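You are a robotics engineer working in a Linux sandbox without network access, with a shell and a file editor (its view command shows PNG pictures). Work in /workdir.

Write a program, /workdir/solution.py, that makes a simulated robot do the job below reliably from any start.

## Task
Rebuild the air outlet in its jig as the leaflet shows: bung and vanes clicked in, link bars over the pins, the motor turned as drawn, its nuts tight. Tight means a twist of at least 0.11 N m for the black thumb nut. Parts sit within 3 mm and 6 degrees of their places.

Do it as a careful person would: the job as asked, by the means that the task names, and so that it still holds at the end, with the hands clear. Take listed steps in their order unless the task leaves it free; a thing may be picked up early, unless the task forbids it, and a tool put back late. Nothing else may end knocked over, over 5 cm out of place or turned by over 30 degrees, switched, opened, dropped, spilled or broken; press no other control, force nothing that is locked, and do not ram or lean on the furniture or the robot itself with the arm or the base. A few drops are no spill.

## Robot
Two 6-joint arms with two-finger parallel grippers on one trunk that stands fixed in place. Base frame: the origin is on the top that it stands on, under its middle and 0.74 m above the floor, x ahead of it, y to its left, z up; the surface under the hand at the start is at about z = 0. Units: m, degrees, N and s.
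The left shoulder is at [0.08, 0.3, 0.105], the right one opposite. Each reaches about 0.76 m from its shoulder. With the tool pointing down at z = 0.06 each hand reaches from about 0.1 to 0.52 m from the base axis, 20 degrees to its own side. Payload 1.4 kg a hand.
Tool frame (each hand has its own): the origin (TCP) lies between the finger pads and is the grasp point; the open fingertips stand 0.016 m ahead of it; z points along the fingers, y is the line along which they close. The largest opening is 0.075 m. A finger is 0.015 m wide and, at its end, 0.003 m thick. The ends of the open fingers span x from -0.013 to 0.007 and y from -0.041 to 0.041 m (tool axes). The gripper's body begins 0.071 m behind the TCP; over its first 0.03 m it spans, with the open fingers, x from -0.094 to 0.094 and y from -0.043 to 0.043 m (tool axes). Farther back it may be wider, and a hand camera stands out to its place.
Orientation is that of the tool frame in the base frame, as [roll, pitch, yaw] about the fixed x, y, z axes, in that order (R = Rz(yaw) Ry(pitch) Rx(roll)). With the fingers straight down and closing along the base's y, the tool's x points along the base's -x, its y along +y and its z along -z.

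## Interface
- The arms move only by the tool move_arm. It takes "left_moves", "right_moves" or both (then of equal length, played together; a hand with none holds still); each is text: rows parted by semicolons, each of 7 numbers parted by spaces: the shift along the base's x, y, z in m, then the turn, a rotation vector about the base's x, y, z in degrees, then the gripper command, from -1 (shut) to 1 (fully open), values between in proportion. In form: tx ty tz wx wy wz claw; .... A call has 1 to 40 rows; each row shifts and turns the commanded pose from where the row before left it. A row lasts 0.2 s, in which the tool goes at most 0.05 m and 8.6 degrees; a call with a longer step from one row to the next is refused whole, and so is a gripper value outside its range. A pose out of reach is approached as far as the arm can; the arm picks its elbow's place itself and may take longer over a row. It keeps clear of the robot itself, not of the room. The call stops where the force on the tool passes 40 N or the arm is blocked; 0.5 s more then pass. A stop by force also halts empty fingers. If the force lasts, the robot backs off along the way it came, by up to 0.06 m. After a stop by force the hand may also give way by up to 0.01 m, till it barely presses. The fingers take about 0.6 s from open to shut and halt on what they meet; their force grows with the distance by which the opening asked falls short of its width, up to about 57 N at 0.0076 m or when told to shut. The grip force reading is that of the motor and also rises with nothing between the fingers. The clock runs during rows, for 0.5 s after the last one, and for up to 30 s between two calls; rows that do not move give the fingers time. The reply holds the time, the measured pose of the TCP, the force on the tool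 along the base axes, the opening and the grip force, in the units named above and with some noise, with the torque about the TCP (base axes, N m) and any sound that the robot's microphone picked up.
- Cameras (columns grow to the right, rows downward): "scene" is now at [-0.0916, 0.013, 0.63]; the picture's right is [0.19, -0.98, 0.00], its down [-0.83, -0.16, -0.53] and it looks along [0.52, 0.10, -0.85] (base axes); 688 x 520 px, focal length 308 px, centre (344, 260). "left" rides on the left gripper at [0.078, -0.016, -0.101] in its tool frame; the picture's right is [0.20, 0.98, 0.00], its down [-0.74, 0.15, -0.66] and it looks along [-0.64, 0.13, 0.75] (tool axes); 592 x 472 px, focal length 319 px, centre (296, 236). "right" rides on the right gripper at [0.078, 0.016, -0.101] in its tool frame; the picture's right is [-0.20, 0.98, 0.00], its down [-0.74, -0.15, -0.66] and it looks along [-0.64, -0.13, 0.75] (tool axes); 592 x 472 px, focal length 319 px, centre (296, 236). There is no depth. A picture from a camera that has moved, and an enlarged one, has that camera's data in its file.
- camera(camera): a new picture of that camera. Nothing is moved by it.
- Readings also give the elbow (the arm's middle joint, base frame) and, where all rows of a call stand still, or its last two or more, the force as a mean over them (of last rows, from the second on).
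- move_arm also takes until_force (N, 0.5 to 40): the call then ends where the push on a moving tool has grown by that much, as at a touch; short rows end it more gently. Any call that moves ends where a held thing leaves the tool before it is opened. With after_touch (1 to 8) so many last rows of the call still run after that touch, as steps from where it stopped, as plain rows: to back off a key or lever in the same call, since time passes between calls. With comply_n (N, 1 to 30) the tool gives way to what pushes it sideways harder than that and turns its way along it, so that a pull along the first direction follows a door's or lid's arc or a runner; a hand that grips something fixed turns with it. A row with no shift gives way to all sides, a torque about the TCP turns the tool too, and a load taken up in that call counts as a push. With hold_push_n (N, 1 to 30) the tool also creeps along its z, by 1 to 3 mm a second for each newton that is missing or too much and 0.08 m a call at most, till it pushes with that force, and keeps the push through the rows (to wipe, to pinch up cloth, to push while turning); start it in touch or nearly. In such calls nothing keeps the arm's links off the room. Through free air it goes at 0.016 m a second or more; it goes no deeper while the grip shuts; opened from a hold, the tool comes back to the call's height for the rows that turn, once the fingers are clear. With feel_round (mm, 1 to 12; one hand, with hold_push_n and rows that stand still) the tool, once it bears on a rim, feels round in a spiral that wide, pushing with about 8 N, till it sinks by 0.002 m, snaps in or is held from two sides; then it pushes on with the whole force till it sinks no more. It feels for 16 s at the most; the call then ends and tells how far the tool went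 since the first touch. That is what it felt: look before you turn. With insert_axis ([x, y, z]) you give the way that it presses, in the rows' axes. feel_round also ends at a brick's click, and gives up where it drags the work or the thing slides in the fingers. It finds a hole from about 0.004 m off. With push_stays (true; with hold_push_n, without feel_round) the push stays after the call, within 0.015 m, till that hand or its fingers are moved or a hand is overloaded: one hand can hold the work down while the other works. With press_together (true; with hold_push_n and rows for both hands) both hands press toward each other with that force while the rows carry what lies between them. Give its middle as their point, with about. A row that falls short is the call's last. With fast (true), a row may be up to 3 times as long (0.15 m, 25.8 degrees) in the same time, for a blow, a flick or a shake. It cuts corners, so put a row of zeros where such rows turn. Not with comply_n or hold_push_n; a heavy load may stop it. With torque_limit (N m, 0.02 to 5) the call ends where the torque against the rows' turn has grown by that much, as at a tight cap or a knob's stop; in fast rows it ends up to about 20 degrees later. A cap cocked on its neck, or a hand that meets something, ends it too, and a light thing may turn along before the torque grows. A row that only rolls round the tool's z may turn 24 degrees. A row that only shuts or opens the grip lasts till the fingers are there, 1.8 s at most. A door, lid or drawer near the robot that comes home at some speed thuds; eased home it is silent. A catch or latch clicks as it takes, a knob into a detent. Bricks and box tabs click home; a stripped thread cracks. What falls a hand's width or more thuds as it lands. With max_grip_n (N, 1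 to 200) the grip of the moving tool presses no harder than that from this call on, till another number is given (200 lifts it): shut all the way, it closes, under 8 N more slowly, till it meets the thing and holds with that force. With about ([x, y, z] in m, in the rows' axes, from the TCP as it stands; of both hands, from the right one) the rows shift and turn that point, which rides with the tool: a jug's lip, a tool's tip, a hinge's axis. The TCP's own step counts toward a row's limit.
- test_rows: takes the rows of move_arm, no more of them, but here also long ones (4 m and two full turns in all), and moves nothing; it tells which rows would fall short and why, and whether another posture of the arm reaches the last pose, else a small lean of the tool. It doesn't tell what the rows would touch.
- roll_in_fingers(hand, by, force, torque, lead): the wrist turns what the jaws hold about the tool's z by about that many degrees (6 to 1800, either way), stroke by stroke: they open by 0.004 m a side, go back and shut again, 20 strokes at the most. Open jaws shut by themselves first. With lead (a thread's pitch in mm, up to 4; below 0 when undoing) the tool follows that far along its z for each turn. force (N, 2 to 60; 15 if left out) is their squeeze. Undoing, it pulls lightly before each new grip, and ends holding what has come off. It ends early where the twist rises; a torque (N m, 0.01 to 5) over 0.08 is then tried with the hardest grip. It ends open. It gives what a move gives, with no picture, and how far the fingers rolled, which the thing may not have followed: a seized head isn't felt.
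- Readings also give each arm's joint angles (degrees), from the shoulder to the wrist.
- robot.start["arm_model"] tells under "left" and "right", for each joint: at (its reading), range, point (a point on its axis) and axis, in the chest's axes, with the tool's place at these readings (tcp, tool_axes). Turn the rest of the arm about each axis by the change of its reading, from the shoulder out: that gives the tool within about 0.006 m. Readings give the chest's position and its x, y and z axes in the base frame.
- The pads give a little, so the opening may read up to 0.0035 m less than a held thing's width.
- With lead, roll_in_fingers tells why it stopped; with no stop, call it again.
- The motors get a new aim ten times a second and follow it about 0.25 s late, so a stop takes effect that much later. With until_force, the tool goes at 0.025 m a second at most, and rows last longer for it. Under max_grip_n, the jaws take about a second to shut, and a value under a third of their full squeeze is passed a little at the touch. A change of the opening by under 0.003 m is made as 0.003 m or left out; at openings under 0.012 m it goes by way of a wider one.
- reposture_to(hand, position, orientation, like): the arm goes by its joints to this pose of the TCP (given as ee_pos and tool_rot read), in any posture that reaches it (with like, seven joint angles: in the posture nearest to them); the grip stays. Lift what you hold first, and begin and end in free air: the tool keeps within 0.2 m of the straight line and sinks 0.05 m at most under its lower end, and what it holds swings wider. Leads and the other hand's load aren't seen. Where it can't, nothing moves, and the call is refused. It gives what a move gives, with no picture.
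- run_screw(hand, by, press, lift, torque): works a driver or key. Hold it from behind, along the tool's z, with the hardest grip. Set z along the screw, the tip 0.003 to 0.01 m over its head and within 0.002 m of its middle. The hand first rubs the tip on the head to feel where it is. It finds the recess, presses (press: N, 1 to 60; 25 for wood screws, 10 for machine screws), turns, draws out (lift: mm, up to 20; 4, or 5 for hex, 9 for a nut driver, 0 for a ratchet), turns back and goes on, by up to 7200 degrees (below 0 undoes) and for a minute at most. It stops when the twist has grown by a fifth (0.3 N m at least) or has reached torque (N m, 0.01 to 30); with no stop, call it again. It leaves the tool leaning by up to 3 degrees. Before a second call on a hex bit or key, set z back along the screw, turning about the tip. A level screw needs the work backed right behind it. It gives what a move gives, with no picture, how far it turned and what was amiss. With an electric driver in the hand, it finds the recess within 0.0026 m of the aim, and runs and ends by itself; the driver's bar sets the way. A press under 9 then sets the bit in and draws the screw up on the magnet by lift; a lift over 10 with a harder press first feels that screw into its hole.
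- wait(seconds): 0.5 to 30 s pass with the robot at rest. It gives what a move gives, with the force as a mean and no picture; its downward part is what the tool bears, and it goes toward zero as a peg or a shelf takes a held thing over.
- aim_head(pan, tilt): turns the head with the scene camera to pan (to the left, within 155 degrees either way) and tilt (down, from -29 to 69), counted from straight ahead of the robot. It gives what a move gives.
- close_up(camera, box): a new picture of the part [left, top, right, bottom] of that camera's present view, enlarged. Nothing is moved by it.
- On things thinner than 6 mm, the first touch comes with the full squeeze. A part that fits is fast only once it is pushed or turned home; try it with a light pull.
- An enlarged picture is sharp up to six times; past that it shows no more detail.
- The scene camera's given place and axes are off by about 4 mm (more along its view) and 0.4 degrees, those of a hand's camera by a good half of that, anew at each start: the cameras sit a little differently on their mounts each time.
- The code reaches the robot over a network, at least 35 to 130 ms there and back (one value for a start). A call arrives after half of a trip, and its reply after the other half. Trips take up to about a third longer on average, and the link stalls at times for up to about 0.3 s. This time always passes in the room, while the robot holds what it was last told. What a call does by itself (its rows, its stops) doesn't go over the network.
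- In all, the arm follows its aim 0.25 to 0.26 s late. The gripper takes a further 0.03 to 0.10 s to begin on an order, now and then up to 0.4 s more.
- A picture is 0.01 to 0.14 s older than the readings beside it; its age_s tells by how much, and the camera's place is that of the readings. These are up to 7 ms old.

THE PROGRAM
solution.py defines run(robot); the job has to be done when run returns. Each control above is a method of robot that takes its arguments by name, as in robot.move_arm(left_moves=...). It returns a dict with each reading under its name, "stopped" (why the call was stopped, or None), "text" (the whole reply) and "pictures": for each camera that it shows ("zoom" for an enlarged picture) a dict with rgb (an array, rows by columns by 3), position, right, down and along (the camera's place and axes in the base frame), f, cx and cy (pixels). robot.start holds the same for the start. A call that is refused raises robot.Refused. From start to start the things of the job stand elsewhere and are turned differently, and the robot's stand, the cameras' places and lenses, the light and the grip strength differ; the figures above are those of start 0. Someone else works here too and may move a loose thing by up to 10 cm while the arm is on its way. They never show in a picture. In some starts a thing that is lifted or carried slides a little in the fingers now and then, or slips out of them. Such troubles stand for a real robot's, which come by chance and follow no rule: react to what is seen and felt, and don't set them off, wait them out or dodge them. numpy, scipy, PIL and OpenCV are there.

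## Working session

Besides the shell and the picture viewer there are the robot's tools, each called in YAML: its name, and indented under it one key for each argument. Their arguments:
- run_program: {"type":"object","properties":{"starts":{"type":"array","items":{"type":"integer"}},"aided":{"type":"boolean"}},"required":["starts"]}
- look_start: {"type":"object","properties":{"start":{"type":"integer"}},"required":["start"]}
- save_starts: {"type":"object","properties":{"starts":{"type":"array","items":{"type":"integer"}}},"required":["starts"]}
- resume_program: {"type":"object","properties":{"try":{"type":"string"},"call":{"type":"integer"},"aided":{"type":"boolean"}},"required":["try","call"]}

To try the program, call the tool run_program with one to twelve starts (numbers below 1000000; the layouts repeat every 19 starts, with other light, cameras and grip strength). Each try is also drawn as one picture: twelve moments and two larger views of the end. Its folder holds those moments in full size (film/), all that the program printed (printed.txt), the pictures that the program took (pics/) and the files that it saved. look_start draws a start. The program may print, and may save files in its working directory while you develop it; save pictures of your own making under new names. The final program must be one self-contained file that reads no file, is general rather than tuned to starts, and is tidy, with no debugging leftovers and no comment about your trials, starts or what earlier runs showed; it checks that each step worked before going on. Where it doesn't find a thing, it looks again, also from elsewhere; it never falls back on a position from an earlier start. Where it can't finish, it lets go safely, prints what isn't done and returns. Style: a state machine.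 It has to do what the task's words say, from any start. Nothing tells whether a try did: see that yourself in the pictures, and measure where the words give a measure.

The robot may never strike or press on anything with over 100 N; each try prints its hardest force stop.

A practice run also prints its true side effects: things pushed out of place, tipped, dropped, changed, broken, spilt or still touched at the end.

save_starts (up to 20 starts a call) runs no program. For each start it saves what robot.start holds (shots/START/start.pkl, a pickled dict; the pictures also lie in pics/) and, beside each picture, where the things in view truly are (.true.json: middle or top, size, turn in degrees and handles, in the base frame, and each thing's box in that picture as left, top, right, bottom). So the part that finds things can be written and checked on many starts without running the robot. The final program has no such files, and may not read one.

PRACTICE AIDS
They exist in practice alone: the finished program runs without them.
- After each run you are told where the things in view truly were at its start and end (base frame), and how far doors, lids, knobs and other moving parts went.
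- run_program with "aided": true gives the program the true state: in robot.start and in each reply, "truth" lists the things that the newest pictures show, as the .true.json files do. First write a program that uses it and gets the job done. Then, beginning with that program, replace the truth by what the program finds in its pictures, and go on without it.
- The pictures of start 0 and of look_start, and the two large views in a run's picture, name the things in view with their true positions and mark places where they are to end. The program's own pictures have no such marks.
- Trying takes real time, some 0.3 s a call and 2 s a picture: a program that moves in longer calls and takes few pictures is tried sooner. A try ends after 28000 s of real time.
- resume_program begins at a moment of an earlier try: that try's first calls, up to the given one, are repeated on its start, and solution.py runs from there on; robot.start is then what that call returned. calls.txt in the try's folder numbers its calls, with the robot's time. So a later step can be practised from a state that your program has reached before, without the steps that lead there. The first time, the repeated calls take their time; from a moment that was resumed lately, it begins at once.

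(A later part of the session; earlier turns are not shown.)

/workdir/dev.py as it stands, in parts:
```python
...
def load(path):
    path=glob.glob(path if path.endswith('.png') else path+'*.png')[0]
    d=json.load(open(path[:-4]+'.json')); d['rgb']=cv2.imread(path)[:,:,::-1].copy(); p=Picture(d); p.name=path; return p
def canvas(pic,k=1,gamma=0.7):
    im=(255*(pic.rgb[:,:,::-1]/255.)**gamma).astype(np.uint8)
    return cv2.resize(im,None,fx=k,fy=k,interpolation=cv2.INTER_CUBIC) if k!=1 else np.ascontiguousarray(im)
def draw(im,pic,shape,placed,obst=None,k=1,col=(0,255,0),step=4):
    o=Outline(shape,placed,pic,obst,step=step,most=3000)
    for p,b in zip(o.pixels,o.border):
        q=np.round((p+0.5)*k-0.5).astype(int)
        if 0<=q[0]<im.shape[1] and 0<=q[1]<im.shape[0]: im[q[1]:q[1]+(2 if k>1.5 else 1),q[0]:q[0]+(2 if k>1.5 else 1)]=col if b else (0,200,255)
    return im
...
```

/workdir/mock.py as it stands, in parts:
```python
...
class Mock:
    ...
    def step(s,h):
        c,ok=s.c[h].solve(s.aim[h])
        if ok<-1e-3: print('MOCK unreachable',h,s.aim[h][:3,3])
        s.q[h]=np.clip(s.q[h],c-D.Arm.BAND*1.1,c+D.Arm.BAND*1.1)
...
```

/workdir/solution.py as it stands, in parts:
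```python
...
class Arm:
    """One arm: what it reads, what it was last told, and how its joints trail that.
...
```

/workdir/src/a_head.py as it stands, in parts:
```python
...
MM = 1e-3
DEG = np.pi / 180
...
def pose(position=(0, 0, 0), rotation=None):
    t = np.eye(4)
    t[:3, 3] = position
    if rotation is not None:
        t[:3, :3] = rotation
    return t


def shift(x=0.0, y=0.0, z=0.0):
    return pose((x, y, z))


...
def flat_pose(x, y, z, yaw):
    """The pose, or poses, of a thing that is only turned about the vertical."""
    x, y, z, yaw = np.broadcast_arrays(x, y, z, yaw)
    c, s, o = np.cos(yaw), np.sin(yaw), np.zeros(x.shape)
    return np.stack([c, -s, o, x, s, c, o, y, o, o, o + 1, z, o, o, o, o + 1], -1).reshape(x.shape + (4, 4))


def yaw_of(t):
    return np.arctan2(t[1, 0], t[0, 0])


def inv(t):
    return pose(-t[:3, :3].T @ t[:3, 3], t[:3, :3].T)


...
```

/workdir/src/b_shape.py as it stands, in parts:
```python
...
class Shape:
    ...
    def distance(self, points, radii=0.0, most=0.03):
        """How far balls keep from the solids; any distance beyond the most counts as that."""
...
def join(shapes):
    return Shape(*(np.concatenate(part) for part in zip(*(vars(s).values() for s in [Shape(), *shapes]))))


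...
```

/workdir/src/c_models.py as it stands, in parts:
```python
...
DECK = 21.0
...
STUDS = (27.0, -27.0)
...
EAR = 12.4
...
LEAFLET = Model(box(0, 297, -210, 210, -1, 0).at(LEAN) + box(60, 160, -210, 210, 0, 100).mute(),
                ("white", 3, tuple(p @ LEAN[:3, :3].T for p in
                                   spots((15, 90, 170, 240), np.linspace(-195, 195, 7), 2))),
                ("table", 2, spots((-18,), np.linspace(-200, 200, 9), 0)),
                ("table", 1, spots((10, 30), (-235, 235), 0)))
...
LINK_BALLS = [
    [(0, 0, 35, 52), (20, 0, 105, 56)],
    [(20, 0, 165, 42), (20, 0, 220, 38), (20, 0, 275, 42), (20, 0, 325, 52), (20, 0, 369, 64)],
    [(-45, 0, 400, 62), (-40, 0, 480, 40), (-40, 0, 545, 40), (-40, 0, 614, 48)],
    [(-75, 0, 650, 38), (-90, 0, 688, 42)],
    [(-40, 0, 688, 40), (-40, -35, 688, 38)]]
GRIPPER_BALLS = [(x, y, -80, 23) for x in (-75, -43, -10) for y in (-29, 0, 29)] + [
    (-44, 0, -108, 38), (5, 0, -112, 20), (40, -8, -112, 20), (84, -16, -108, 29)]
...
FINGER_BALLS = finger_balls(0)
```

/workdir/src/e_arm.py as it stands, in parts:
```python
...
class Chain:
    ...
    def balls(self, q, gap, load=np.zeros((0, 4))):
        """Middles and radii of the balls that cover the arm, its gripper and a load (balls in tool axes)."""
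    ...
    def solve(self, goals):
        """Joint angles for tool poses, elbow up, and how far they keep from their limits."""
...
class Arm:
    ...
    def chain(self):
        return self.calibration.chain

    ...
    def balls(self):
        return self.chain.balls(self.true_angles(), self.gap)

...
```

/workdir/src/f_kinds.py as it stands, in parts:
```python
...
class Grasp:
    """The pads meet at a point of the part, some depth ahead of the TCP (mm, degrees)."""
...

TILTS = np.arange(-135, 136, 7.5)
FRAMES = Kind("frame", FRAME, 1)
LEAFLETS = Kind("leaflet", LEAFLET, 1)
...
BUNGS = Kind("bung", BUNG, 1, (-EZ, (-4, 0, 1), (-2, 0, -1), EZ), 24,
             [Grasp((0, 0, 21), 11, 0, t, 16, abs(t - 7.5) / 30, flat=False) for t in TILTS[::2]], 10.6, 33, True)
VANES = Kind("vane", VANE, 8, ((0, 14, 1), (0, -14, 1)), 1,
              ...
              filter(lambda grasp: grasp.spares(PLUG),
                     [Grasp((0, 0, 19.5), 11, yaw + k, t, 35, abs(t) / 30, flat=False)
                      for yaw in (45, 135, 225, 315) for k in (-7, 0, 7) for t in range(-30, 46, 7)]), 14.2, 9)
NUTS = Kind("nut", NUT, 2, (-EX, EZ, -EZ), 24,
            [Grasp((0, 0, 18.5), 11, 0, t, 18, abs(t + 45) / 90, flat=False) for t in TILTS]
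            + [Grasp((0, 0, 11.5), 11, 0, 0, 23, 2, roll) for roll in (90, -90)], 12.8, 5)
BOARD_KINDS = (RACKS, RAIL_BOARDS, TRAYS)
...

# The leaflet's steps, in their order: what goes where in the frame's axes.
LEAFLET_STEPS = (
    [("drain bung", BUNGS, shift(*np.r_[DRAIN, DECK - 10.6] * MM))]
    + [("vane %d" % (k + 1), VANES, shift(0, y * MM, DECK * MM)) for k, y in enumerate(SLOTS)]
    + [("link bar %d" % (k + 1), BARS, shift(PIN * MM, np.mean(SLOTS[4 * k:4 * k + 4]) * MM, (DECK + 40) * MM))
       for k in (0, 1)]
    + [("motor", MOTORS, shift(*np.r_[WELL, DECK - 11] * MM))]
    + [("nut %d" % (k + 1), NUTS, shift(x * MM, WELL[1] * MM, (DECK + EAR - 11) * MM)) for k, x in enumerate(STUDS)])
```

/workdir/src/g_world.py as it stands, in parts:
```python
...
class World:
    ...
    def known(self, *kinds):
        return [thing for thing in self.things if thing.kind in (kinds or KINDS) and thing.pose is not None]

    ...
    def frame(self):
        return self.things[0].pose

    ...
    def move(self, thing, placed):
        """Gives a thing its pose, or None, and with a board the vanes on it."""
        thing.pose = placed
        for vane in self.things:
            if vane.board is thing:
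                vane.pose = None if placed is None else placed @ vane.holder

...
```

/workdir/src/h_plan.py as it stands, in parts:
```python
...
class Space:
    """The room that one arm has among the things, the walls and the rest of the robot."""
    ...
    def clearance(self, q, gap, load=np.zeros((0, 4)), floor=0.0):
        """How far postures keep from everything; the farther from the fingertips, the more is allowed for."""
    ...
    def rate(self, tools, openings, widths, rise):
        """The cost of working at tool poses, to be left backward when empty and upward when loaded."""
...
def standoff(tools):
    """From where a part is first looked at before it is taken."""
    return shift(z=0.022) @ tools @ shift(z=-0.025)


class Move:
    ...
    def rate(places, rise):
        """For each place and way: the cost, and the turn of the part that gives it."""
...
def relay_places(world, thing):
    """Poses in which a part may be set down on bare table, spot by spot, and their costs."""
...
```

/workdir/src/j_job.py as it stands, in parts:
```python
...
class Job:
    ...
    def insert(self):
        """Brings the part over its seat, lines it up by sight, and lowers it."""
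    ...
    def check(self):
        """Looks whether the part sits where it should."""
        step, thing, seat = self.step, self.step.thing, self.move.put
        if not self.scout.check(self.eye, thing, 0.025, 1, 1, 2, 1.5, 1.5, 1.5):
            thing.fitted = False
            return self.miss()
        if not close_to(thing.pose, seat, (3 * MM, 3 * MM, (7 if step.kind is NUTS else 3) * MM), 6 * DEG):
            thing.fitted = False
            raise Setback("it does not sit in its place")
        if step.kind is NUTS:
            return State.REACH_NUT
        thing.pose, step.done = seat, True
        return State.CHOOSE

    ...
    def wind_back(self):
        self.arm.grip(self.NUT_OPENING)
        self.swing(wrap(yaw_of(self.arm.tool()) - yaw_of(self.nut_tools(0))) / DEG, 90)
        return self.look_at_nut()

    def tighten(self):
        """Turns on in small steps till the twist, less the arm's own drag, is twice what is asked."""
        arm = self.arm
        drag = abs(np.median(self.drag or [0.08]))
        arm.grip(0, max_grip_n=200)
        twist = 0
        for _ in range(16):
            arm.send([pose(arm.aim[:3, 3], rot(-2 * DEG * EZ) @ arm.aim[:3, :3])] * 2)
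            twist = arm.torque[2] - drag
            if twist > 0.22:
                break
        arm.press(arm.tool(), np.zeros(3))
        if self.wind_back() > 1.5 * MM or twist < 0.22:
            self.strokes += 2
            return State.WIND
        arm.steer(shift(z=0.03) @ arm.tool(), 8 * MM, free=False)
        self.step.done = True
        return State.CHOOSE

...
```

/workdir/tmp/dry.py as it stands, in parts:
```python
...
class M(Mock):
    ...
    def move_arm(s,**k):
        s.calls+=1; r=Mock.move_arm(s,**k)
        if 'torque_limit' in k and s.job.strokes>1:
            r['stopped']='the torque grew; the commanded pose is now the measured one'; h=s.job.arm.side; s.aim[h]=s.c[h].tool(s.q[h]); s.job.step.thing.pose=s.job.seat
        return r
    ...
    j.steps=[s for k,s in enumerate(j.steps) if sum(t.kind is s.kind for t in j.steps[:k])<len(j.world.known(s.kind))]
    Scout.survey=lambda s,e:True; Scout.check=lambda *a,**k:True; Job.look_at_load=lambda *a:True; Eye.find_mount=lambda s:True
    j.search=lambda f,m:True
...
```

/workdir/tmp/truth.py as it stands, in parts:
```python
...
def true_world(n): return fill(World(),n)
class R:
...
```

```bash
cd /workdir && python3 - <<'EOF'
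s=open('tmp/dry.py').read()
s=s.replace("Scout.check=lambda *a,**k:True;","Scout.check=lambda s,e,t,*a,**k:(t.fitted and setattr(t,'pose',j.move.put)) or True;")
open('tmp/dry.py','w').write(s)
EOF
(python3 tmp/dry.py 0 1 2 3 4 5 6 7 8 > tmp/d1.txt 2>&1 &  python3 tmp/dry.py 9 10 11 12 13 14 15 16 17 18 > tmp/d2.txt 2>&1; wait); cat tmp/d1.txt tmp/d2.txt | uniq -c | cut -c5-900
```

```text
  1 The outlet is rebuilt.
  1 0: | bu r(518,-312 l14)>(157,-41 l14) c3.8 | bu l(159,-37 l14)>(302,258 l14) c0.3 vl10 c0.5 vl10 c0.5 vl10 c0.6 vl14 c0.6 vr14 c1.3 vr14 c0.8 vr10 c0.5 vr10 c0.2 | li l(382,473 l4)>(335,167 l4) c0.2 | li l(427,453 l14)>(335,1 l14) c1.1 | mo r(365,-340 l12)>(316,-121 l12) c0.7 | nu r(509,-109 l7)>(160,-45 l7) c7.4 | nu r(160,-53 l37)>(345,-131 l52) c2.4 | nu r(222,-186 l37)>(282,-120 l52) c1.6 t21 sim531 calls 261
  1 The outlet is rebuilt.
  1 1: | bu r(198,-368 l14)>(253,155 l14) c1.8 vl10 c0.3 vl10 c0.4 vl14 c0.6 vl14 c0.7 vr10 c0.1 vr10 c0.1 vr10 c0.2 vr10 c0.3 | li l(279,362 l4)>(285,67 l4) c0.1 | li l(230,347 l14)>(285,-98 l14) c1.4 | mo r(398,-395 l12)>(266,-224 l12) c0.8 | nu r(523,-302 l37)>(295,-231 l52) c3.4 | nu r(386,-541 l0)>(166,-556 l0) c7.0 | nu r(171,-553 l37)>(232,-220 l52) c1.9 t16 sim509 calls 256
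  1 The outlet is rebuilt.
  1 2: | bu r(246,-381 l14)>(159,37 l14) c3.1 | bu l(160,40 l0)>(305,248 l0) c0.2 vl10 c0.2 vl10 c0.3 vl10 c0.4 vl14 c0.6 vr14 c1.3 vr14 c0.9 vr10 c0.5 vr10 c0.3 | li l(318,429 l4)>(335,157 l4) c0.1 | li l(275,403 l14)>(335,-8 l14) c0.8 | mo r(161,-155 l12)>(319,-134 l12) c0.7 | nu r(398,-261 l0)>(156,-46 l0) c5.2 | nu r(153,-51 l37)>(347,-141 l52) c2.2 | nu r(517,-284 l14)>(155,-48 l14) c6.0 | nu r(153,-51 l37)>(282,-130 l52) c1.6 t24 sim521 calls 272
  1 The outlet is rebuilt.
  1 3: | bu l(398,-52 l14)>(302,208 l14) c1.2 vl10 c0.3 vl10 c0.3 vl10 c0.5 vl14 c0.6 vr14 c0.9 vr10 c0.5 vr10 c0.3 vr10 c0.3 | li l(256,415 l4)>(335,117 l4) c0.2 | li l(213,387 l14)>(335,-48 l14) c1.2 | mo r(459,-384 l12)>(319,-174 l12) c1.2 | nu r(149,-205 l0)>(160,-39 l0) c7.2 | nu r(153,-51 l37)>(345,-181 l52) c2.6 | nu r(504,-266 l14)>(160,-39 l0) c7.1 | nu r(153,-51 l37)>(282,-170 l52) c1.6 t19 sim521 calls 263
  1 The outlet is rebuilt.
  1 4: | bu r(520,-459 l14)>(302,5 l14) c1.5 vl14 c1.1 vl19 c1.7 vr19 c1.2 vr14 c1.0 vr10 c0.2 vr10 c0.1 vr10 c0.1 vr10 c0.1 | li l(227,216 l14)>(335,-80 l14) c1.8 | li r(262,178 l25)>(335,-263 l25) c2.9 | mo r(438,-700 l33)>(314,-377 l33) c4.5 | nu r(237,-486 l0)>(163,-146 l0) c7.5 | nu r(166,-151 l37)>(342,-381 l52) c3.3 | nu r(81,-592 l0)>(163,-146 l0) c5.9 | nu r(166,-151 l37)>(283,-377 l52) c1.6 t23 sim538 calls 270
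  1 The outlet is rebuilt.
  1 5: | bu r(460,-134 l14)>(117,-119 l14) c4.4 | bu l(120,-117 l15)>(252,306 l14) c0.8 vl10 c0.1 vl10 c0.1 vl10 c0.1 vl10 c0.2 vl14 c0.6 vl19 c1.0 vr14 c0.9 vr10 c0.5 | li l(354,496 l4)>(285,217 l4) c0.1 | li l(307,480 l4)>(285,49 l4) c0.2 | mo r(452,-265 l12)>(266,-71 l12) c1.1 | nu l(156,41 l0)>(113,100 l0) c6.2 | nu r(106,100 l37)>(299,-80 l52) c2.9 | nu l(104,-14 l14)>(130,560 l14) c7.2 | nu l(126,560 l37)>(232,-75 l52) c2.4 t27 sim576 calls 278
  1 The outlet is rebuilt.
  1 6: | bu l(182,-194 l14)>(306,210 l14) c2.7 vl10 c0.2 vl10 c0.3 vl10 c0.5 vl14 c0.7 vr14 c0.9 vr10 c0.6 vr10 c0.4 vr10 c0.4 | li l(371,409 l4)>(335,117 l4) c0.2 | li l(321,402 l14)>(335,-48 l14) c1.2 | mo r(153,-384 l2)>(157,-41 l2) c3.4 | mo r(156,-43 l11)>(316,-171 l12) c0.7 | nu r(524,-385 l37)>(345,-181 l52) c3.6 | nu r(291,-421 l39)>(282,-170 l52) c1.6 t18 sim498 calls 248
  1 The outlet is rebuilt.
  1 7: | bu r(502,-243 l14)>(157,-41 l14) c3.7 | bu l(159,-37 l14)>(302,208 l14) c0.3 vl10 c0.1 vl10 c0.3 vl10 c0.4 vl14 c0.6 vr25 c2.2 vr19 c1.2 vr14 c0.7 vr14 c0.6 | li l(299,350 l4)>(335,117 l4) c0.2 | li l(348,337 l14)>(335,-48 l14) c1.2 | mo r(127,-448 l12)>(319,-174 l12) c0.7 | nu r(267,-265 l0)>(160,-39 l0) c7.2 | nu r(153,-51 l37)>(345,-181 l52) c2.6 | nu r(474,-285 l0)>(163,-146 l0) c6.7 | nu r(166,-151 l37)>(282,-170 l52) c1.6 t24 sim535 calls 271
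  1 The outlet is rebuilt.
  1 8: | bu r(413,-217 l14)>(157,-41 l14) c3.1 | bu l(159,-37 l14)>(302,208 l14) c0.3 vl14 c0.6 vl14 c0.7 vl14 c0.8 vl14 c1.0 vr14 c1.2 vr14 c1.0 vr14 c0.9 vr14 c0.9 | li l(228,420 l4)>(335,117 l4) c0.2 | li l(274,400 l14)>(335,-48 l14) c1.2 | mo r(179,-269 l23)>(166,-142 l23) c4.4 | mo r(161,-138 l11)>(316,-174 l12) c0.7 | nu r(466,-294 l0)>(160,-39 l0) c7.5 | nu r(153,-51 l37)>(345,-181 l52) c2.6 | nu r(247,-392 l7)>(160,-45 l7) c5.1 | nu r(160,-53 l37)>(282,-170 l52) c1.6 t28 sim576 calls 283
  1 The outlet is rebuilt.
  1 9: | bu r(574,-258 l29)>(303,202 l29) c4.6 vl10 c0.3 vl10 c0.4 vl14 c0.6 vl14 c0.8 vr14 c1.0 vr14 c0.7 vr10 c0.5 vr10 c0.5 | li l(391,409 l4)>(335,117 l4) c0.2 | li l(340,401 l14)>(335,-48 l14) c1.2 | mo r(582,-402 l25)>(157,-46 l26) c5.9 | mo r(161,-44 l11)>(316,-171 l12) c0.7 | nu r(464,-281 l0)>(156,-46 l0) c6.1 | nu r(153,-51 l37)>(345,-181 l52) c2.6 | nu r(249,-303 l0)>(156,-46 l0) c4.7 | nu r(153,-51 l37)>(282,-170 l52) c1.6 t25 sim533 calls 274
  8 motor, plan: no hand can bring it to its place
  1 Not done: motor, nut 1, nut 2
  1 10: vl10 c0.2 vl10 c0.2 vl10 c0.2 vl10 c0.2 vl19 c1.4 vr19 c1.9 vr14 c1.5 vr14 c1.1 | li l(185,456 l4)>(335,217 l4) c0.1 | li l(228,431 l14)>(335,51 l14) c0.5 t8 sim281 calls 147
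  1 The outlet is rebuilt.
  1 11: | bu r(401,-460 l14)>(253,155 l14) c2.0 vl10 c0.2 vl10 c0.4 vl14 c0.6 vr14 c0.8 vr10 c0.1 vr10 c0.1 vr10 c0.1 vr10 c0.1 | li l(280,360 l4)>(285,67 l4) c0.1 | li l(232,348 l14)>(285,-98 l14) c1.4 | mo r(302,-331 l12)>(266,-221 l12) c0.7 | nu r(84,-427 l0)>(123,-106 l0) c5.7 | nu r(126,-111 l37)>(295,-231 l52) c2.4 | nu r(413,-540 l37)>(232,-220 l52) c2.4 t15 sim497 calls 251
  1 The outlet is rebuilt.
  1 12: vl14 c0.6 vl14 c0.9 vl19 c1.4 vr19 c1.5 vr10 c0.2 vr10 c0.2 vr10 c0.2 vr10 c0.2 | li l(425,291 l14)>(335,19 l14) c0.7 | li l(475,287 l4)>(160,84 l5) c5.0 | li r(160,75 l5)>(335,-159 l4) c1.0 | nu r(210,-29 l0)>(156,-46 l0) c6.1 | nu r(153,-51 l37)>(345,-281 l52) c3.0 | nu r(524,-495 l14)>(75,120 l15) c10.0 | nu r(66,120 l37)>(286,-280 l52) c2.7 t21 sim485 calls 246
  1 The outlet is rebuilt.
  1 13: | bu r(330,-462 l14)>(303,105 l14) c1.1 vl10 c0.5 vl14 c0.7 vl14 c1.0 vl14 c1.4 vr10 c0.5 vr10 c0.4 vr10 c0.4 vr10 c0.5 | li l(297,289 l14)>(335,19 l14) c0.6 | li l(347,285 l4)>(157,-36 l5) c4.0 | li r(162,-43 l5)>(335,-159 l4) c0.8 | mo r(559,-478 l33)>(314,-277 l33) c4.8 | nu r(239,-359 l0)>(156,-46 l0) c5.6 | nu r(153,-51 l37)>(342,-281 l52) c2.5 t16 sim443 calls 229
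  1 The outlet is rebuilt.
  1 14: vl10 c0.4 vl14 c0.6 vl14 c0.8 vl19 c1.2 vr14 c1.1 vr14 c0.7 vr10 c0.4 vr10 c0.2 | li l(422,436 l4)>(335,117 l4) c0.4 | li l(377,414 l14)>(335,-48 l14) c1.2 | mo r(272,-398 l12)>(316,-171 l12) c0.7 | nu r(482,-353 l37)>(347,-181 l52) c2.9 | nu r(323,-400 l37)>(282,-170 l52) c1.6 t10 sim431 calls 221
  8 nut 1, plan: no hand can bring it to its place
  1 Not done: nut 1, nut 2
  1 15: | bu l(139,-115 l14)>(302,208 l14) c0.8 vl10 c0.2 vl10 c0.3 vl10 c0.3 vl10 c0.4 vr14 c0.8 vr10 c0.4 vr10 c0.2 vr10 c0.1 | li l(202,418 l4)>(335,117 l4) c0.2 | li l(252,409 l14)>(335,-48 l14) c1.2 | mo r(190,-313 l12)>(316,-174 l12) c1.7 t45 sim327 calls 179
  1 The outlet is rebuilt.
  1 16: vl10 c0.1 vl10 c0.1 vl10 c0.1 vl10 c0.1 vr10 c0.3 vr10 c0.1 vr10 c0.1 vr10 c0.1 | li l(327,416 l4)>(285,117 l4) c0.0 | li l(280,398 l14)>(285,-48 l14) c0.8 | mo r(531,-197 l18)>(117,-105 l19) c5.1 | mo r(121,-104 l11)>(266,-171 l12) c0.7 | nu r(332,-327 l37)>(297,-181 l52) c2.4 | nu r(432,-458 l37)>(232,-173 l52) c2.4 t12 sim466 calls 240
  8 nut 1, plan: no hand can bring it to its place
  1 Not done: nut 1, nut 2
  1 17: | bu r(547,-195 l14)>(157,-41 l14) c4.8 | bu l(159,-37 l14)>(302,258 l14) c0.3 vl10 c0.1 vl10 c0.1 vl10 c0.2 vl10 c0.3 vr14 c1.4 vr14 c0.9 vr10 c0.5 vr10 c0.3 | li l(198,465 l4)>(335,167 l4) c0.1 | li l(244,446 l14)>(335,1 l14) c0.7 | mo r(352,-219 l12)>(319,-124 l12) c0.7 t15 sim355 calls 185
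  8 nut 1, plan: no hand can bring it to its place
  1 Not done: nut 1, nut 2
  1 18: | bu r(317,-347 l29)>(303,202 l29) c3.4 vl10 c0.4 vl10 c0.4 vl10 c0.5 vl10 c0.5 vr19 c1.6 vr14 c1.2 vr14 c0.8 vr14 c0.7 | li l(287,419 l4)>(335,117 l4) c0.2 | li l(337,416 l14)>(335,-48 l14) c1.2 | mo r(135,-68 l12)>(316,-171 l12) c1.4 t43 sim352 calls 179
```

```bash
cd /workdir && cat > tmp/why.py <<'EOF'
import sys; sys.path.insert(0,'tmp')
from truth import *
def why(n,kind,idx):
    w=true_world(n); r=R(n); A=[Arm(r,h) for h in('left','right')]
    th=sorted(w.known(kind),key=lambda t:-t.pose[1,3])[idx]; print('layout',n,th.pose[:3,3]*1000,yaw_of(th.pose)/DEG)
    for a,b in (A,A[::-1]):
        sp=Space(w,a,b,Job.PARK,[th])
        G=np.array([g.pose for g in kind.grasps]); tools=(th.pose@kind.symmetries[:,None]@G).reshape(-1,4,4); op=np.tile([g.opening for g in kind.grasps],len(kind.symmetries))
        st=np.array([tools,tools@shift(z=-.03),shift(z=.02)@tools,standoff(tools)]); q,room=a.chain.solve(st); ok=room.min(0)>3*DEG
        print(a.side,'reachable',ok.sum(),'best room',room.min(0).max()/DEG, 'at grasp',(room[0]>3*DEG).sum())
        if ok.any():
            c=sp.clearance(q[0][ok],op[ok]); 
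            for k in np.argsort(-c)[:4]:
                m,rad=a.chain.balls(q[0][ok][k],op[ok][k]); rr=rad+np.minimum(.35*rad-.0005,.006); d=sp.solids.distance(m[3:],rr[3:]); f=m[3:,2]-rr[3:]
                print('   clear %.1f'%(c[k]*1000),'q',np.degrees(q[0][ok][k]).round(),'solid %.1f ball %d at'%(d.min()*1000,d.argmin()+3),m[3+d.argmin()]*1000,'floor %.1f ball %d'%(f.min()*1000,f.argmin()+3))
why(10,MOTORS,0); why(15,NUTS,0); why(17,NUTS,0); why(18,NUTS,0)
print([len(b) for b in LINK_BALLS],len(GRIPPER_BALLS),len(FINGER_BALLS))
EOF
python3 tmp/why.py
```

```text
layout 10 [ 163. -253.    0.] 90.0
left reachable 2 best room 28.674617471765185 at grasp 2
   clear -24.9 q [ 85.  49.  62.  40. 118.  40.] solid -24.9 ball 81 at [ 107.64 -261.65   72.21] floor 12.3 ball 28
   clear -25.7 q [ 84.  55.  48.  53. 113.  41.] solid -25.7 ball 21 at [ 112.7  -250.5   101.27] floor 12.5 ball 29
right reachable 15 best room 20.302595883149696 at grasp 17
   clear -15.3 q [ 22. -38. 150.  61. 100.  59.] solid 30.0 ball 3 at [  13.49 -318.63  196.16] floor 13.6 ball 29
   clear -20.5 q [ 32. -41. 151.  63. 108.  69.] solid 30.0 ball 3 at [  13.44 -329.35  192.15] floor 13.2 ball 28
   clear -21.5 q [ 89. -19. 155.  63. 114. -49.] solid 13.6 ball 86 at [  60.3  -224.66   37.76] floor 13.3 ball 32
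   clear -21.9 q [ 82. -27. 155.  64. 110. -58.] solid 25.4 ball 86 at [  62.63 -226.48   49.61] floor 13.5 ball 32
layout 15 [ 529.27 -235.01    9.  ] 44.0
left reachable 81 best room 40.69568268694179 at grasp 81
   clear -19.7 q [45. 66. 57. -3. 81. 89.] solid -19.7 ball 25 at [ 450.19 -163.78   70.3 ] floor -10.9 ball 32
   clear -19.8 q [41. 76. 40.  6. 63. 87.] solid -19.6 ball 26 at [ 448.45 -163.39   80.4 ] floor -19.8 ball 86
   clear -19.8 q [42. 70. 50.  1. 72. 88.] solid -19.8 ball 27 at [ 403.08 -203.43   91.2 ] floor -13.7 ball 86
   clear -26.5 q [ 56.  67.  52.   4. 129.  97.] solid -26.5 ball 24 at [ 425.34 -184.82   71.53] floor -11.7 ball 28
right reachable 115 best room 63.58441585748583 at grasp 128
   clear 3.5 q [  8.  48.  60.  66.  86. -36.] solid 30.0 ball 3 at [ 164.31 -285.29  182.09] floor 3.5 ball 28
   clear 2.9 q [  6.  41.  72.  55.  81. -37.] solid 29.4 ball 21 at [ 485.83 -236.65   99.49] floor 2.9 ball 28
   clear 2.5 q [  4.  35.  83.  44.  76. -37.] solid 20.2 ball 21 at [ 477.41 -244.77   96.9 ] floor 2.5 ball 28
   clear 2.1 q [  2.  30.  93.  34.  71. -38.] solid 11.9 ball 21 at [ 469.32 -252.59   92.81] floor 2.1 ball 28
layout 17 [ 614.96 -203.34    9.  ] -116.00000000000001
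left reachable 49 best room 29.242161583582035 at grasp 50
   clear -29.5 q [ 47.  77.  48. -20. 103. -84.] solid -29.5 ball 13 at [ 456.49 -128.25   55.98] floor -24.3 ball 21
   clear -30.2 q [ 43.  72.  57. -23. 114.  95.] solid -30.2 ball 13 at [474.45 -91.44  55.98] floor -24.3 ball 23
   clear -32.9 q [ 41.  72.  59. -25. 104.  94.] solid -32.9 ball 87 at [607.52 -94.49  57.12] floor -24.5 ball 17
   clear -35.2 q [ 48.  78.  45. -13. 133.  98.] solid -35.2 ball 13 at [ 454.32 -134.66   55.75] floor -25.3 ball 23
right reachable 70 best room 60.91458217805318 at grasp 81
   clear -1.3 q [  3.  56.  53.  46.  52. -52.] solid 7.8 ball 86 at [ 597.38 -165.47  108.75] floor -1.3 ball 27
   clear -6.2 q [  5.  44.  78.  21.  59. -54.] solid 1.4 ball 86 at [ 575.17 -154.64   96.97] floor -6.2 ball 27
   clear -6.9 q [ 10.  38.  91.   7.  75. -58.] solid -3.4 ball 86 at [ 562.97 -134.28   77.56] floor -6.9 ball 28
   clear -9.6 q [  8.  46.  71.  30.  67. -54.] solid -9.6 ball 86 at [ 581.28 -143.21   95.16] floor -2.9 ball 28
layout 18 [ 155.61 -209.25    9.  ] -102.0
left reachable 114 best room 70.09739844692282 at grasp 126
   clear 2.5 q [ 77.  43.  69.  47.  81. -23.] solid 7.3 ball 15 at [ 123.92 -218.84  121.77] floor 2.5 ball 28
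   clear 2.1 q [ 76.  37.  82.  34.  77. -23.] solid 17.7 ball 27 at [171.3  -58.47  70.06] floor 2.1 ball 29
   clear 1.9 q [ 75.  32.  94.  21.  74. -22.] solid 4.4 ball 27 at [172.72 -51.78  52.27] floor 1.9 ball 29
   clear -2.3 q [ 83.  38.  81.  35.  96. -24.] solid 3.5 ball 15 at [  96.34 -212.97  110.43] floor -2.3 ball 29
right reachable 157 best room 25.524964927249343 at grasp 216
   clear 4.0 q [ 33. -19. 145.  54.  90.  45.] solid 30.0 ball 3 at [  45.8  -309.35  213.88] floor 4.0 ball 29
   clear 3.3 q [ 24.  -4. 138.  58.  81.  35.] solid 21.6 ball 86 at [ 253.59 -182.64   52.1 ] floor 3.3 ball 33
   clear 3.0 q [ 60.  10. 128.  64.  97. -16.] solid 4.0 ball 86 at [147.55 -91.34  39.94] floor 3.0 ball 32
   clear 2.9 q [ 47. -30. 150.  53. 103.  58.] solid 30.0 ball 3 at [  34.21 -327.97  204.28] floor 2.9 ball 28
[2, 5, 4, 2, 2] 13 60
```

```bash
cd /workdir && python3 - <<'EOF'
def sub(f,a,b,n=1):
    s=open(f).read(); assert a in s,(f,a); open(f,'w').write(s.replace(a,b,n))
sub('src/f_kinds.py','''                     [Grasp((0, 0, 19.5), 11, yaw + k, t, 35, abs(t) / 30, flat=False)
                      for yaw in (45, 135, 225, 315) for k in (-7, 0, 7) for t in range(-30, 46, 7)]), 14.2, 9)''','''                     [Grasp((0, 0, 19.5), 11, yaw, t, 35, abs(t) / 30, flat=False)
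                      for yaw in range(0, 360, 12) for t in range(-24, 41, 8)]), 14.2, 9)''')
EOF
cat > tmp/why2.py <<'EOF'
import sys; sys.path.insert(0,'tmp')
from truth import *
def why(n):
    w=true_world(n); r=R(n); A=[Arm(r,h) for h in('left','right')]; kind=NUTS
    for name,k,seat in LEAFLET_STEPS[:-2]:
        c=[t for t in w.known(k) if not t.fitted]
        if c: c[0].board=None; c[0].pose=w.frame@seat; c[0].fitted=True
    th=sorted(w.known(kind),key=lambda t:-t.pose[1,3])[0]; print('layout',n,th.pose[:3,3]*1000,yaw_of(th.pose)/DEG)
    S=w.frame@LEAFLET_STEPS[-2][2]
    sps=[Space(w,a,b,Job.PARK,[th]) for a,b in (A,A[::-1])]
    G=np.array([g.pose for g in kind.grasps]); op=np.array([g.opening for g in kind.grasps]); wd=np.array([g.width for g in kind.grasps])
    def show(tag,P,rise):
        for sp in sps:
            c=sp.rate(P[:,None,None]@kind.symmetries[:,None]@G,op,wd,rise).min((0,1)); print(tag,sp.arm.side,' '.join('%s:%.1f'%(TILTS[k] if k<len(TILTS) else 'end',c[k]) for k in range(len(c)) if np.isfinite(c[k])))
    show('seat',S[None],.025); show('start',th.pose[None],.02)
    b,c=relay_places(w,th); print([x[0][:2,3].round(2).tolist() for x in b])
    show('relay',np.concatenate(b)[:12],.02)
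for n in map(int,sys.argv[1:]): why(n)
EOF
python3 tmp/why2.py 15 17 18 3
```

```text
layout 15 [ 529.27 -235.01    9.  ] 44.0
seat left -45.0:2.3 -37.5:1.9 -30.0:1.9 30.0:2.2 37.5:2.4 45.0:2.9 52.5:4.2
seat right -45.0:0.4 -37.5:0.3 -30.0:0.3 -22.5:0.3 -15.0:0.2 -7.5:0.1 0.0:0.0 7.5:0.0 15.0:0.0 22.5:0.0 30.0:0.5 37.5:1.0 45.0:1.5 52.5:2.0
start left 
start right -82.5:1.1 -75.0:1.0 -67.5:1.1 -60.0:1.7 -52.5:2.3 end:1.1
[[0.17, -0.04], [0.17, 0.06], [0.17, -0.14], [0.47, 0.0], [0.19, 0.16], [0.09, 0.12], [0.39, 0.4], [0.55, -0.24]]
relay left -120.0:1.1 -112.5:0.5 -105.0:0.2 -97.5:0.1 -90.0:0.0 -82.5:0.1 -75.0:0.3 -67.5:0.4 -60.0:1.0 -52.5:1.5 60.0:1.2 67.5:0.8 75.0:0.3 82.5:0.1 90.0:0.0 97.5:0.2 105.0:0.3 112.5:0.4 120.0:1.0 127.5:1.6 end:0.0 end:0.0
relay right -120.0:0.5 -112.5:0.6 -105.0:0.2 -97.5:0.1 -90.0:0.0 -82.5:0.1 -75.0:0.3 -67.5:0.4 -60.0:1.0 -52.5:1.5 60.0:0.3 67.5:0.5 75.0:0.3 82.5:0.1 90.0:0.0 97.5:0.1 105.0:0.3 112.5:0.4 120.0:1.0 127.5:1.5 end:0.0 end:0.0
layout 17 [ 614.96 -203.34    9.  ] -116.00000000000001
seat left -45.0:2.1 -37.5:1.4 -30.0:1.6 -22.5:1.9 22.5:1.2 30.0:1.6 37.5:2.1 45.0:2.6 52.5:3.1
seat right -52.5:0.8 -45.0:0.4 -37.5:0.3 -30.0:0.3 -22.5:0.3 -15.0:0.2 -7.5:0.1 0.0:0.0 7.5:0.0 15.0:0.0 22.5:0.0 30.0:0.5 37.5:1.0 45.0:1.5 52.5:2.0
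start left 
start right 
[[0.17, -0.04], [0.17, 0.06], [0.17, -0.14], [0.19, 0.16], [0.09, 0.12], [0.39, 0.42], [0.21, -0.46], [0.11, 0.56]]
relay left -120.0:1.1 -112.5:0.5 -105.0:0.2 -97.5:0.1 -90.0:0.0 -82.5:0.1 -75.0:0.3 -67.5:0.4 -60.0:1.0 -52.5:1.5 60.0:1.2 67.5:0.8 75.0:0.3 82.5:0.1 90.0:0.0 97.5:0.2 105.0:0.3 112.5:0.4 120.0:1.0 127.5:1.6 end:0.0 end:0.0
relay right -120.0:0.5 -112.5:0.6 -105.0:0.2 -97.5:0.1 -90.0:0.0 -82.5:0.1 -75.0:0.3 -67.5:0.4 -60.0:1.0 -52.5:1.5 60.0:0.3 67.5:0.5 75.0:0.3 82.5:0.1 90.0:0.0 97.5:0.1 105.0:0.3 112.5:0.4 120.0:1.0 127.5:1.5 end:0.0 end:0.0
layout 18 [ 155.61 -209.25    9.  ] -102.0
seat left -45.0:2.3 -37.5:1.9 -30.0:1.9 30.0:2.2 37.5:2.4 45.0:2.9 52.5:4.2
seat right -45.0:0.4 -37.5:0.3 -30.0:0.3 -22.5:0.3 -15.0:0.2 -7.5:0.1 0.0:0.0 7.5:0.0 15.0:0.0 22.5:0.0 30.0:0.5 37.5:1.0 45.0:1.5 52.5:2.0
start left -67.5:1.4 -60.0:2.0 -52.5:2.6
start right 60.0:0.7 67.5:0.4 75.0:0.3 end:0.0
[[0.17, -0.04], [0.17, 0.06], [0.17, -0.14], [0.19, 0.16], [0.09, 0.12], [0.49, -0.28], [0.17, 0.52], [0.49, -0.38]]
relay left -120.0:1.1 -112.5:0.5 -105.0:0.2 -97.5:0.1 -90.0:0.0 -82.5:0.1 -75.0:0.3 -67.5:0.4 -60.0:1.0 -52.5:1.5 60.0:1.2 67.5:0.8 75.0:0.3 82.5:0.1 90.0:0.0 97.5:0.2 105.0:0.3 112.5:0.4 120.0:1.0 127.5:1.6 end:0.0 end:0.0
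relay right -120.0:0.5 -112.5:0.6 -105.0:0.2 -97.5:0.1 -90.0:0.0 -82.5:0.1 -75.0:0.3 -67.5:0.4 -60.0:1.0 -52.5:1.5 60.0:0.3 67.5:0.5 75.0:0.3 82.5:0.1 90.0:0.0 97.5:0.1 105.0:0.3 112.5:0.4 120.0:1.0 127.5:1.5 end:0.0 end:0.0
layout 3 [ 145.07 -215.81    9.  ] -110.0
seat left -45.0:2.3 -37.5:1.9 -30.0:1.9 30.0:2.2 37.5:2.4 45.0:2.9 52.5:4.2
seat right -52.5:1.0 -45.0:0.4 -37.5:0.3 -30.0:0.3 -22.5:0.3 -15.0:0.2 -7.5:0.1 0.0:0.0 7.5:0.0 15.0:0.0 22.5:0.0 30.0:0.5 37.5:1.0 45.0:1.5 52.5:2.0
start left -67.5:2.0 -60.0:2.0 -52.5:2.6
start right 60.0:0.7 67.5:0.5 end:0.0
[[0.17, -0.04], [0.17, 0.06], [0.17, -0.14], [0.49, 0.0], [0.19, 0.16], [0.09, 0.12], [0.41, 0.4], [0.21, -0.5]]
relay left -120.0:1.1 -112.5:0.5 -105.0:0.2 -97.5:0.1 -90.0:0.0 -82.5:0.1 -75.0:0.3 -67.5:0.4 -60.0:1.0 -52.5:1.5 60.0:1.2 67.5:0.8 75.0:0.3 82.5:0.1 90.0:0.0 97.5:0.2 105.0:0.3 112.5:0.4 120.0:1.0 127.5:1.6 end:0.0 end:0.0
relay right -120.0:0.5 -112.5:0.6 -105.0:0.2 -97.5:0.1 -90.0:0.0 -82.5:0.1 -75.0:0.3 -67.5:0.4 -60.0:1.0 -52.5:1.5 60.0:0.3 67.5:0.5 75.0:0.3 82.5:0.1 90.0:0.0 97.5:0.1 105.0:0.3 112.5:0.4 120.0:1.0 127.5:1.5 end:0.0 end:0.0
```

```bash
cd /workdir && python3 - <<'EOF'
def sub(f,a,b,n=1):
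    s=open(f).read(); assert a in s,(f,a); open(f,'w').write(s.replace(a,b,n))
sub('src/f_kinds.py','TILTS = np.arange(-135, 136, 7.5)\n','TILTS = list(range(-180, 180, 15))\n')
sub('src/f_kinds.py','for t in TILTS[::2]]','for t in TILTS]')
sub('src/f_kinds.py','''[Grasp((0, 0, 18.5), 11, 0, t, 18, abs(t + 45) / 90, flat=False) for t in TILTS]''','''[Grasp((0, 0, 18.5), 11, 0, t, 18, 0, flat=False) for t in TILTS + [-48, -51, -54, -67]]''')
sub('src/f_kinds.py','for roll in (90, -90)], 12.8, 5)','for roll in (90, -90)], 9.3, 5)')
sub('src/f_kinds.py','(DECK + EAR - 11) * MM)) for k, x in enumerate(STUDS)])','(DECK + EAR - 11 + THREAD) * MM))\n       for k, x in enumerate(STUDS)])')
sub('src/f_kinds.py',"# The leaflet's steps, in their order: what goes where in the frame's axes.\n","# The leaflet's steps, in their order: what goes where in the frame's axes.\n# A nut is put on where its thread begins, and wound down from there.\nTHREAD = 3.5\n")
sub('src/j_job.py','(3 * MM, 3 * MM, (7 if step.kind is NUTS else 3) * MM)','3 * MM')
sub('src/j_job.py','if self.wind_back() > 1.5 * MM or','if self.wind_back() > (1.5 - THREAD) * MM or')
s=open('tmp/dry.py').read()
s=s.replace("s.job.step.thing.pose=s.job.seat","s.job.step.thing.pose=shift(z=-.0035)@s.job.seat").replace("(t.fitted and setattr(t,'pose',j.move.put))","(t.fitted and a[1]==1 and setattr(t,'pose',j.move.put))")
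open('tmp/dry.py','w').write(s)
EOF
sed -i "s/TILTS\[k\] if k<len(TILTS)/(TILTS+[-48,-51,-54,-67])[k] if k<len(TILTS)+4/" tmp/why2.py; python3 tmp/why2.py 15 17 18 | grep -v relay; python3 tmp/dry.py 10 17| uniq -c | cut -c5-900
```

```text
layout 15 [ 529.27 -235.01    9.  ] 44.0
seat left -45:1.9 -30:1.9 30:1.9 45:2.9 -48:1.9 -51:2.3 -54:2.8
seat right -45:0.0 -30:0.0 -15:0.0 0:0.0 15:0.0 30:0.5 45:1.5 -48:0.0 -51:0.0 -54:0.9
start left 
start right -75:1.0 -60:1.7 -51:2.4 -54:2.2 -67:1.2 end:1.1
[[0.17, -0.04], [0.17, 0.06], [0.17, -0.14], [0.47, 0.0], [0.19, 0.16], [0.09, 0.12], [0.39, 0.4], [0.55, -0.24]]
layout 17 [ 614.96 -203.34    9.  ] -116.00000000000001
seat left -45:1.4 -30:1.6 30:1.6 45:2.6 -48:1.8 -51:2.2 -54:2.7
seat right -45:0.0 -30:0.0 -15:0.0 0:0.0 15:0.0 30:0.5 45:1.5 -48:0.0 -51:0.0 -54:0.6
start left 
start right 
[[0.17, -0.04], [0.17, 0.06], [0.17, -0.14], [0.19, 0.16], [0.09, 0.12], [0.39, 0.42], [0.21, -0.46], [0.11, 0.56]]
layout 18 [ 155.61 -209.25    9.  ] -102.0
seat left -45:1.9 -30:1.9 30:1.9 45:2.9 -48:1.9 -51:2.3 -54:2.8
seat right -45:0.0 -30:0.0 -15:0.0 0:0.0 15:0.0 30:0.5 45:1.5 -48:0.0 -51:0.0 -54:0.9
start left -60:2.0 -48:2.9 -51:2.7 -54:2.4 -67:1.5
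start right 60:0.7 75:0.3 end:0.0
[[0.17, -0.04], [0.17, 0.06], [0.17, -0.14], [0.19, 0.16], [0.09, 0.12], [0.49, -0.28], [0.17, 0.52], [0.49, -0.38]]
  1 The outlet is rebuilt.
  1 10: vl10 c0.2 vl10 c0.2 vl10 c0.2 vl10 c0.2 vl19 c1.4 vr19 c1.9 vr14 c1.5 vr14 c1.1 | li l(185,456 l4)>(335,217 l4) c0.1 | li l(228,431 l14)>(335,51 l14) c0.5 | mo r(163,-253 l0)>(162,-40 l0) c3.5 | mo r(160,-41 l16)>(319,-75 l15) c0.9 | nu r(545,-94 l30)>(160,-39 l0) c8.3 | nu r(148,-46 l35)>(347,-81 l54) c1.5 | nu r(452,-290 l0)>(153,-43 l0) c4.6 | nu r(148,-46 l35)>(282,-70 l54) c1.4 t21 sim518 calls 260
  8 nut 1, plan: no hand can bring it to its place
  1 Not done: nut 1, nut 2
  1 17: | bu r(547,-195 l14)>(157,-41 l14) c4.8 | bu l(159,-37 l14)>(302,258 l14) c0.3 vl10 c0.1 vl10 c0.1 vl10 c0.2 vl10 c0.3 vr14 c1.4 vr14 c0.9 vr10 c0.5 vr10 c0.3 | li l(198,465 l4)>(335,167 l4) c0.1 | li l(244,446 l14)>(335,1 l14) c0.7 | mo r(349,-219 l15)>(316,-125 l15) c0.9 t14 sim349 calls 185
```

```bash
cd /workdir && cat > tmp/why3.py <<'EOF'
import sys; sys.path.insert(0,'tmp')
from truth import *
n=17; w=true_world(n); r=R(n); A=[Arm(r,h) for h in('left','right')]; kind=NUTS
for name,k,seat in LEAFLET_STEPS[:-2]:
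    c=[t for t in w.known(k) if not t.fitted]
    if c: c[0].board=None; c[0].pose=w.frame@seat; c[0].fitted=True
th=sorted(w.known(kind),key=lambda t:-t.pose[1,3])[0]; a,b=A[::-1]; sp=Space(w,a,b,Job.PARK,[th])
G=np.array([g.pose for g in kind.grasps]); sym=flat_pose(0,0,0,np.arange(72)*5*DEG); tools=(th.pose@sym[:,None]@G).reshape(-1,4,4); op=np.tile([g.opening for g in kind.grasps],len(sym))
st=np.array([tools,tools@shift(z=-.03),shift(z=.02)@tools,standoff(tools)]); q,room=a.chain.solve(st); ok=room.min(0)>3*DEG
c=sp.clearance(q[0][ok],op[ok]); idx=np.flatnonzero(ok)
for k in np.argsort(-c)[:8]:
    m,rad=a.chain.balls(q[0][ok][k],op[ok][k]); rr=rad+np.minimum(.35*rad-.0005,.006); d=sp.solids.distance(m[3:],rr[3:]); f=m[3:,2]-rr[3:]
    print('grasp',idx[k]%len(G),'sym',idx[k]//len(G)*5,'clear %.1f'%(c[k]*1000),'q',np.degrees(q[0][ok][k]).round(),'solid %.1f ball %d'%(d.min()*1000,d.argmin()+3),'floor %.1f ball %d'%(f.min()*1000,f.argmin()+3), 'stage1 %.1f'%(1000*sp.clearance(q[1][ok][k],op[ok][k])))
p=load('shots/17/pics/000_scene'); im=canvas(p,2); draw(im,p,LEAFLET.shape,inv(p.pose)@w.known(LEAFLETS)[0].pose,k=2); cv2.imwrite('tmp/a.png',im[100:700,400:1200])
EOF
python3 tmp/why3.py
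```

```text
grasp 21 sym 180 clear -1.3 q [  3.  56.  53.  46.  52. -52.] solid 7.8 ball 86 floor -1.3 ball 27 stage1 20.0
grasp 21 sym 175 clear -2.7 q [  4.  51.  62.  37.  54. -52.] solid 4.2 ball 86 floor -2.7 ball 27 stage1 18.4
grasp 21 sym 170 clear -4.4 q [  5.  47.  71.  29.  57. -53.] solid 2.1 ball 86 floor -4.4 ball 27 stage1 16.5
grasp 21 sym 165 clear -6.2 q [  5.  44.  78.  21.  59. -54.] solid 1.4 ball 86 floor -6.2 ball 27 stage1 14.3
grasp 21 sym 160 clear -8.2 q [  6.  41.  84.  13.  62. -55.] solid 1.8 ball 86 floor -8.2 ball 27 stage1 11.7
grasp 5 sym 310 clear -9.8 q [ 12.  35. 108. -14. 105. 114.] solid -7.2 ball 27 floor -9.8 ball 33 stage1 8.8
grasp 21 sym 155 clear -10.3 q [  7.  39.  90.   6.  65. -57.] solid 2.9 ball 86 floor -10.3 ball 27 stage1 8.9
grasp 5 sym 305 clear -10.5 q [ 13.  36. 112. -22. 107. 112.] solid -5.4 ball 27 floor -10.5 ball 33 stage1 6.1
```

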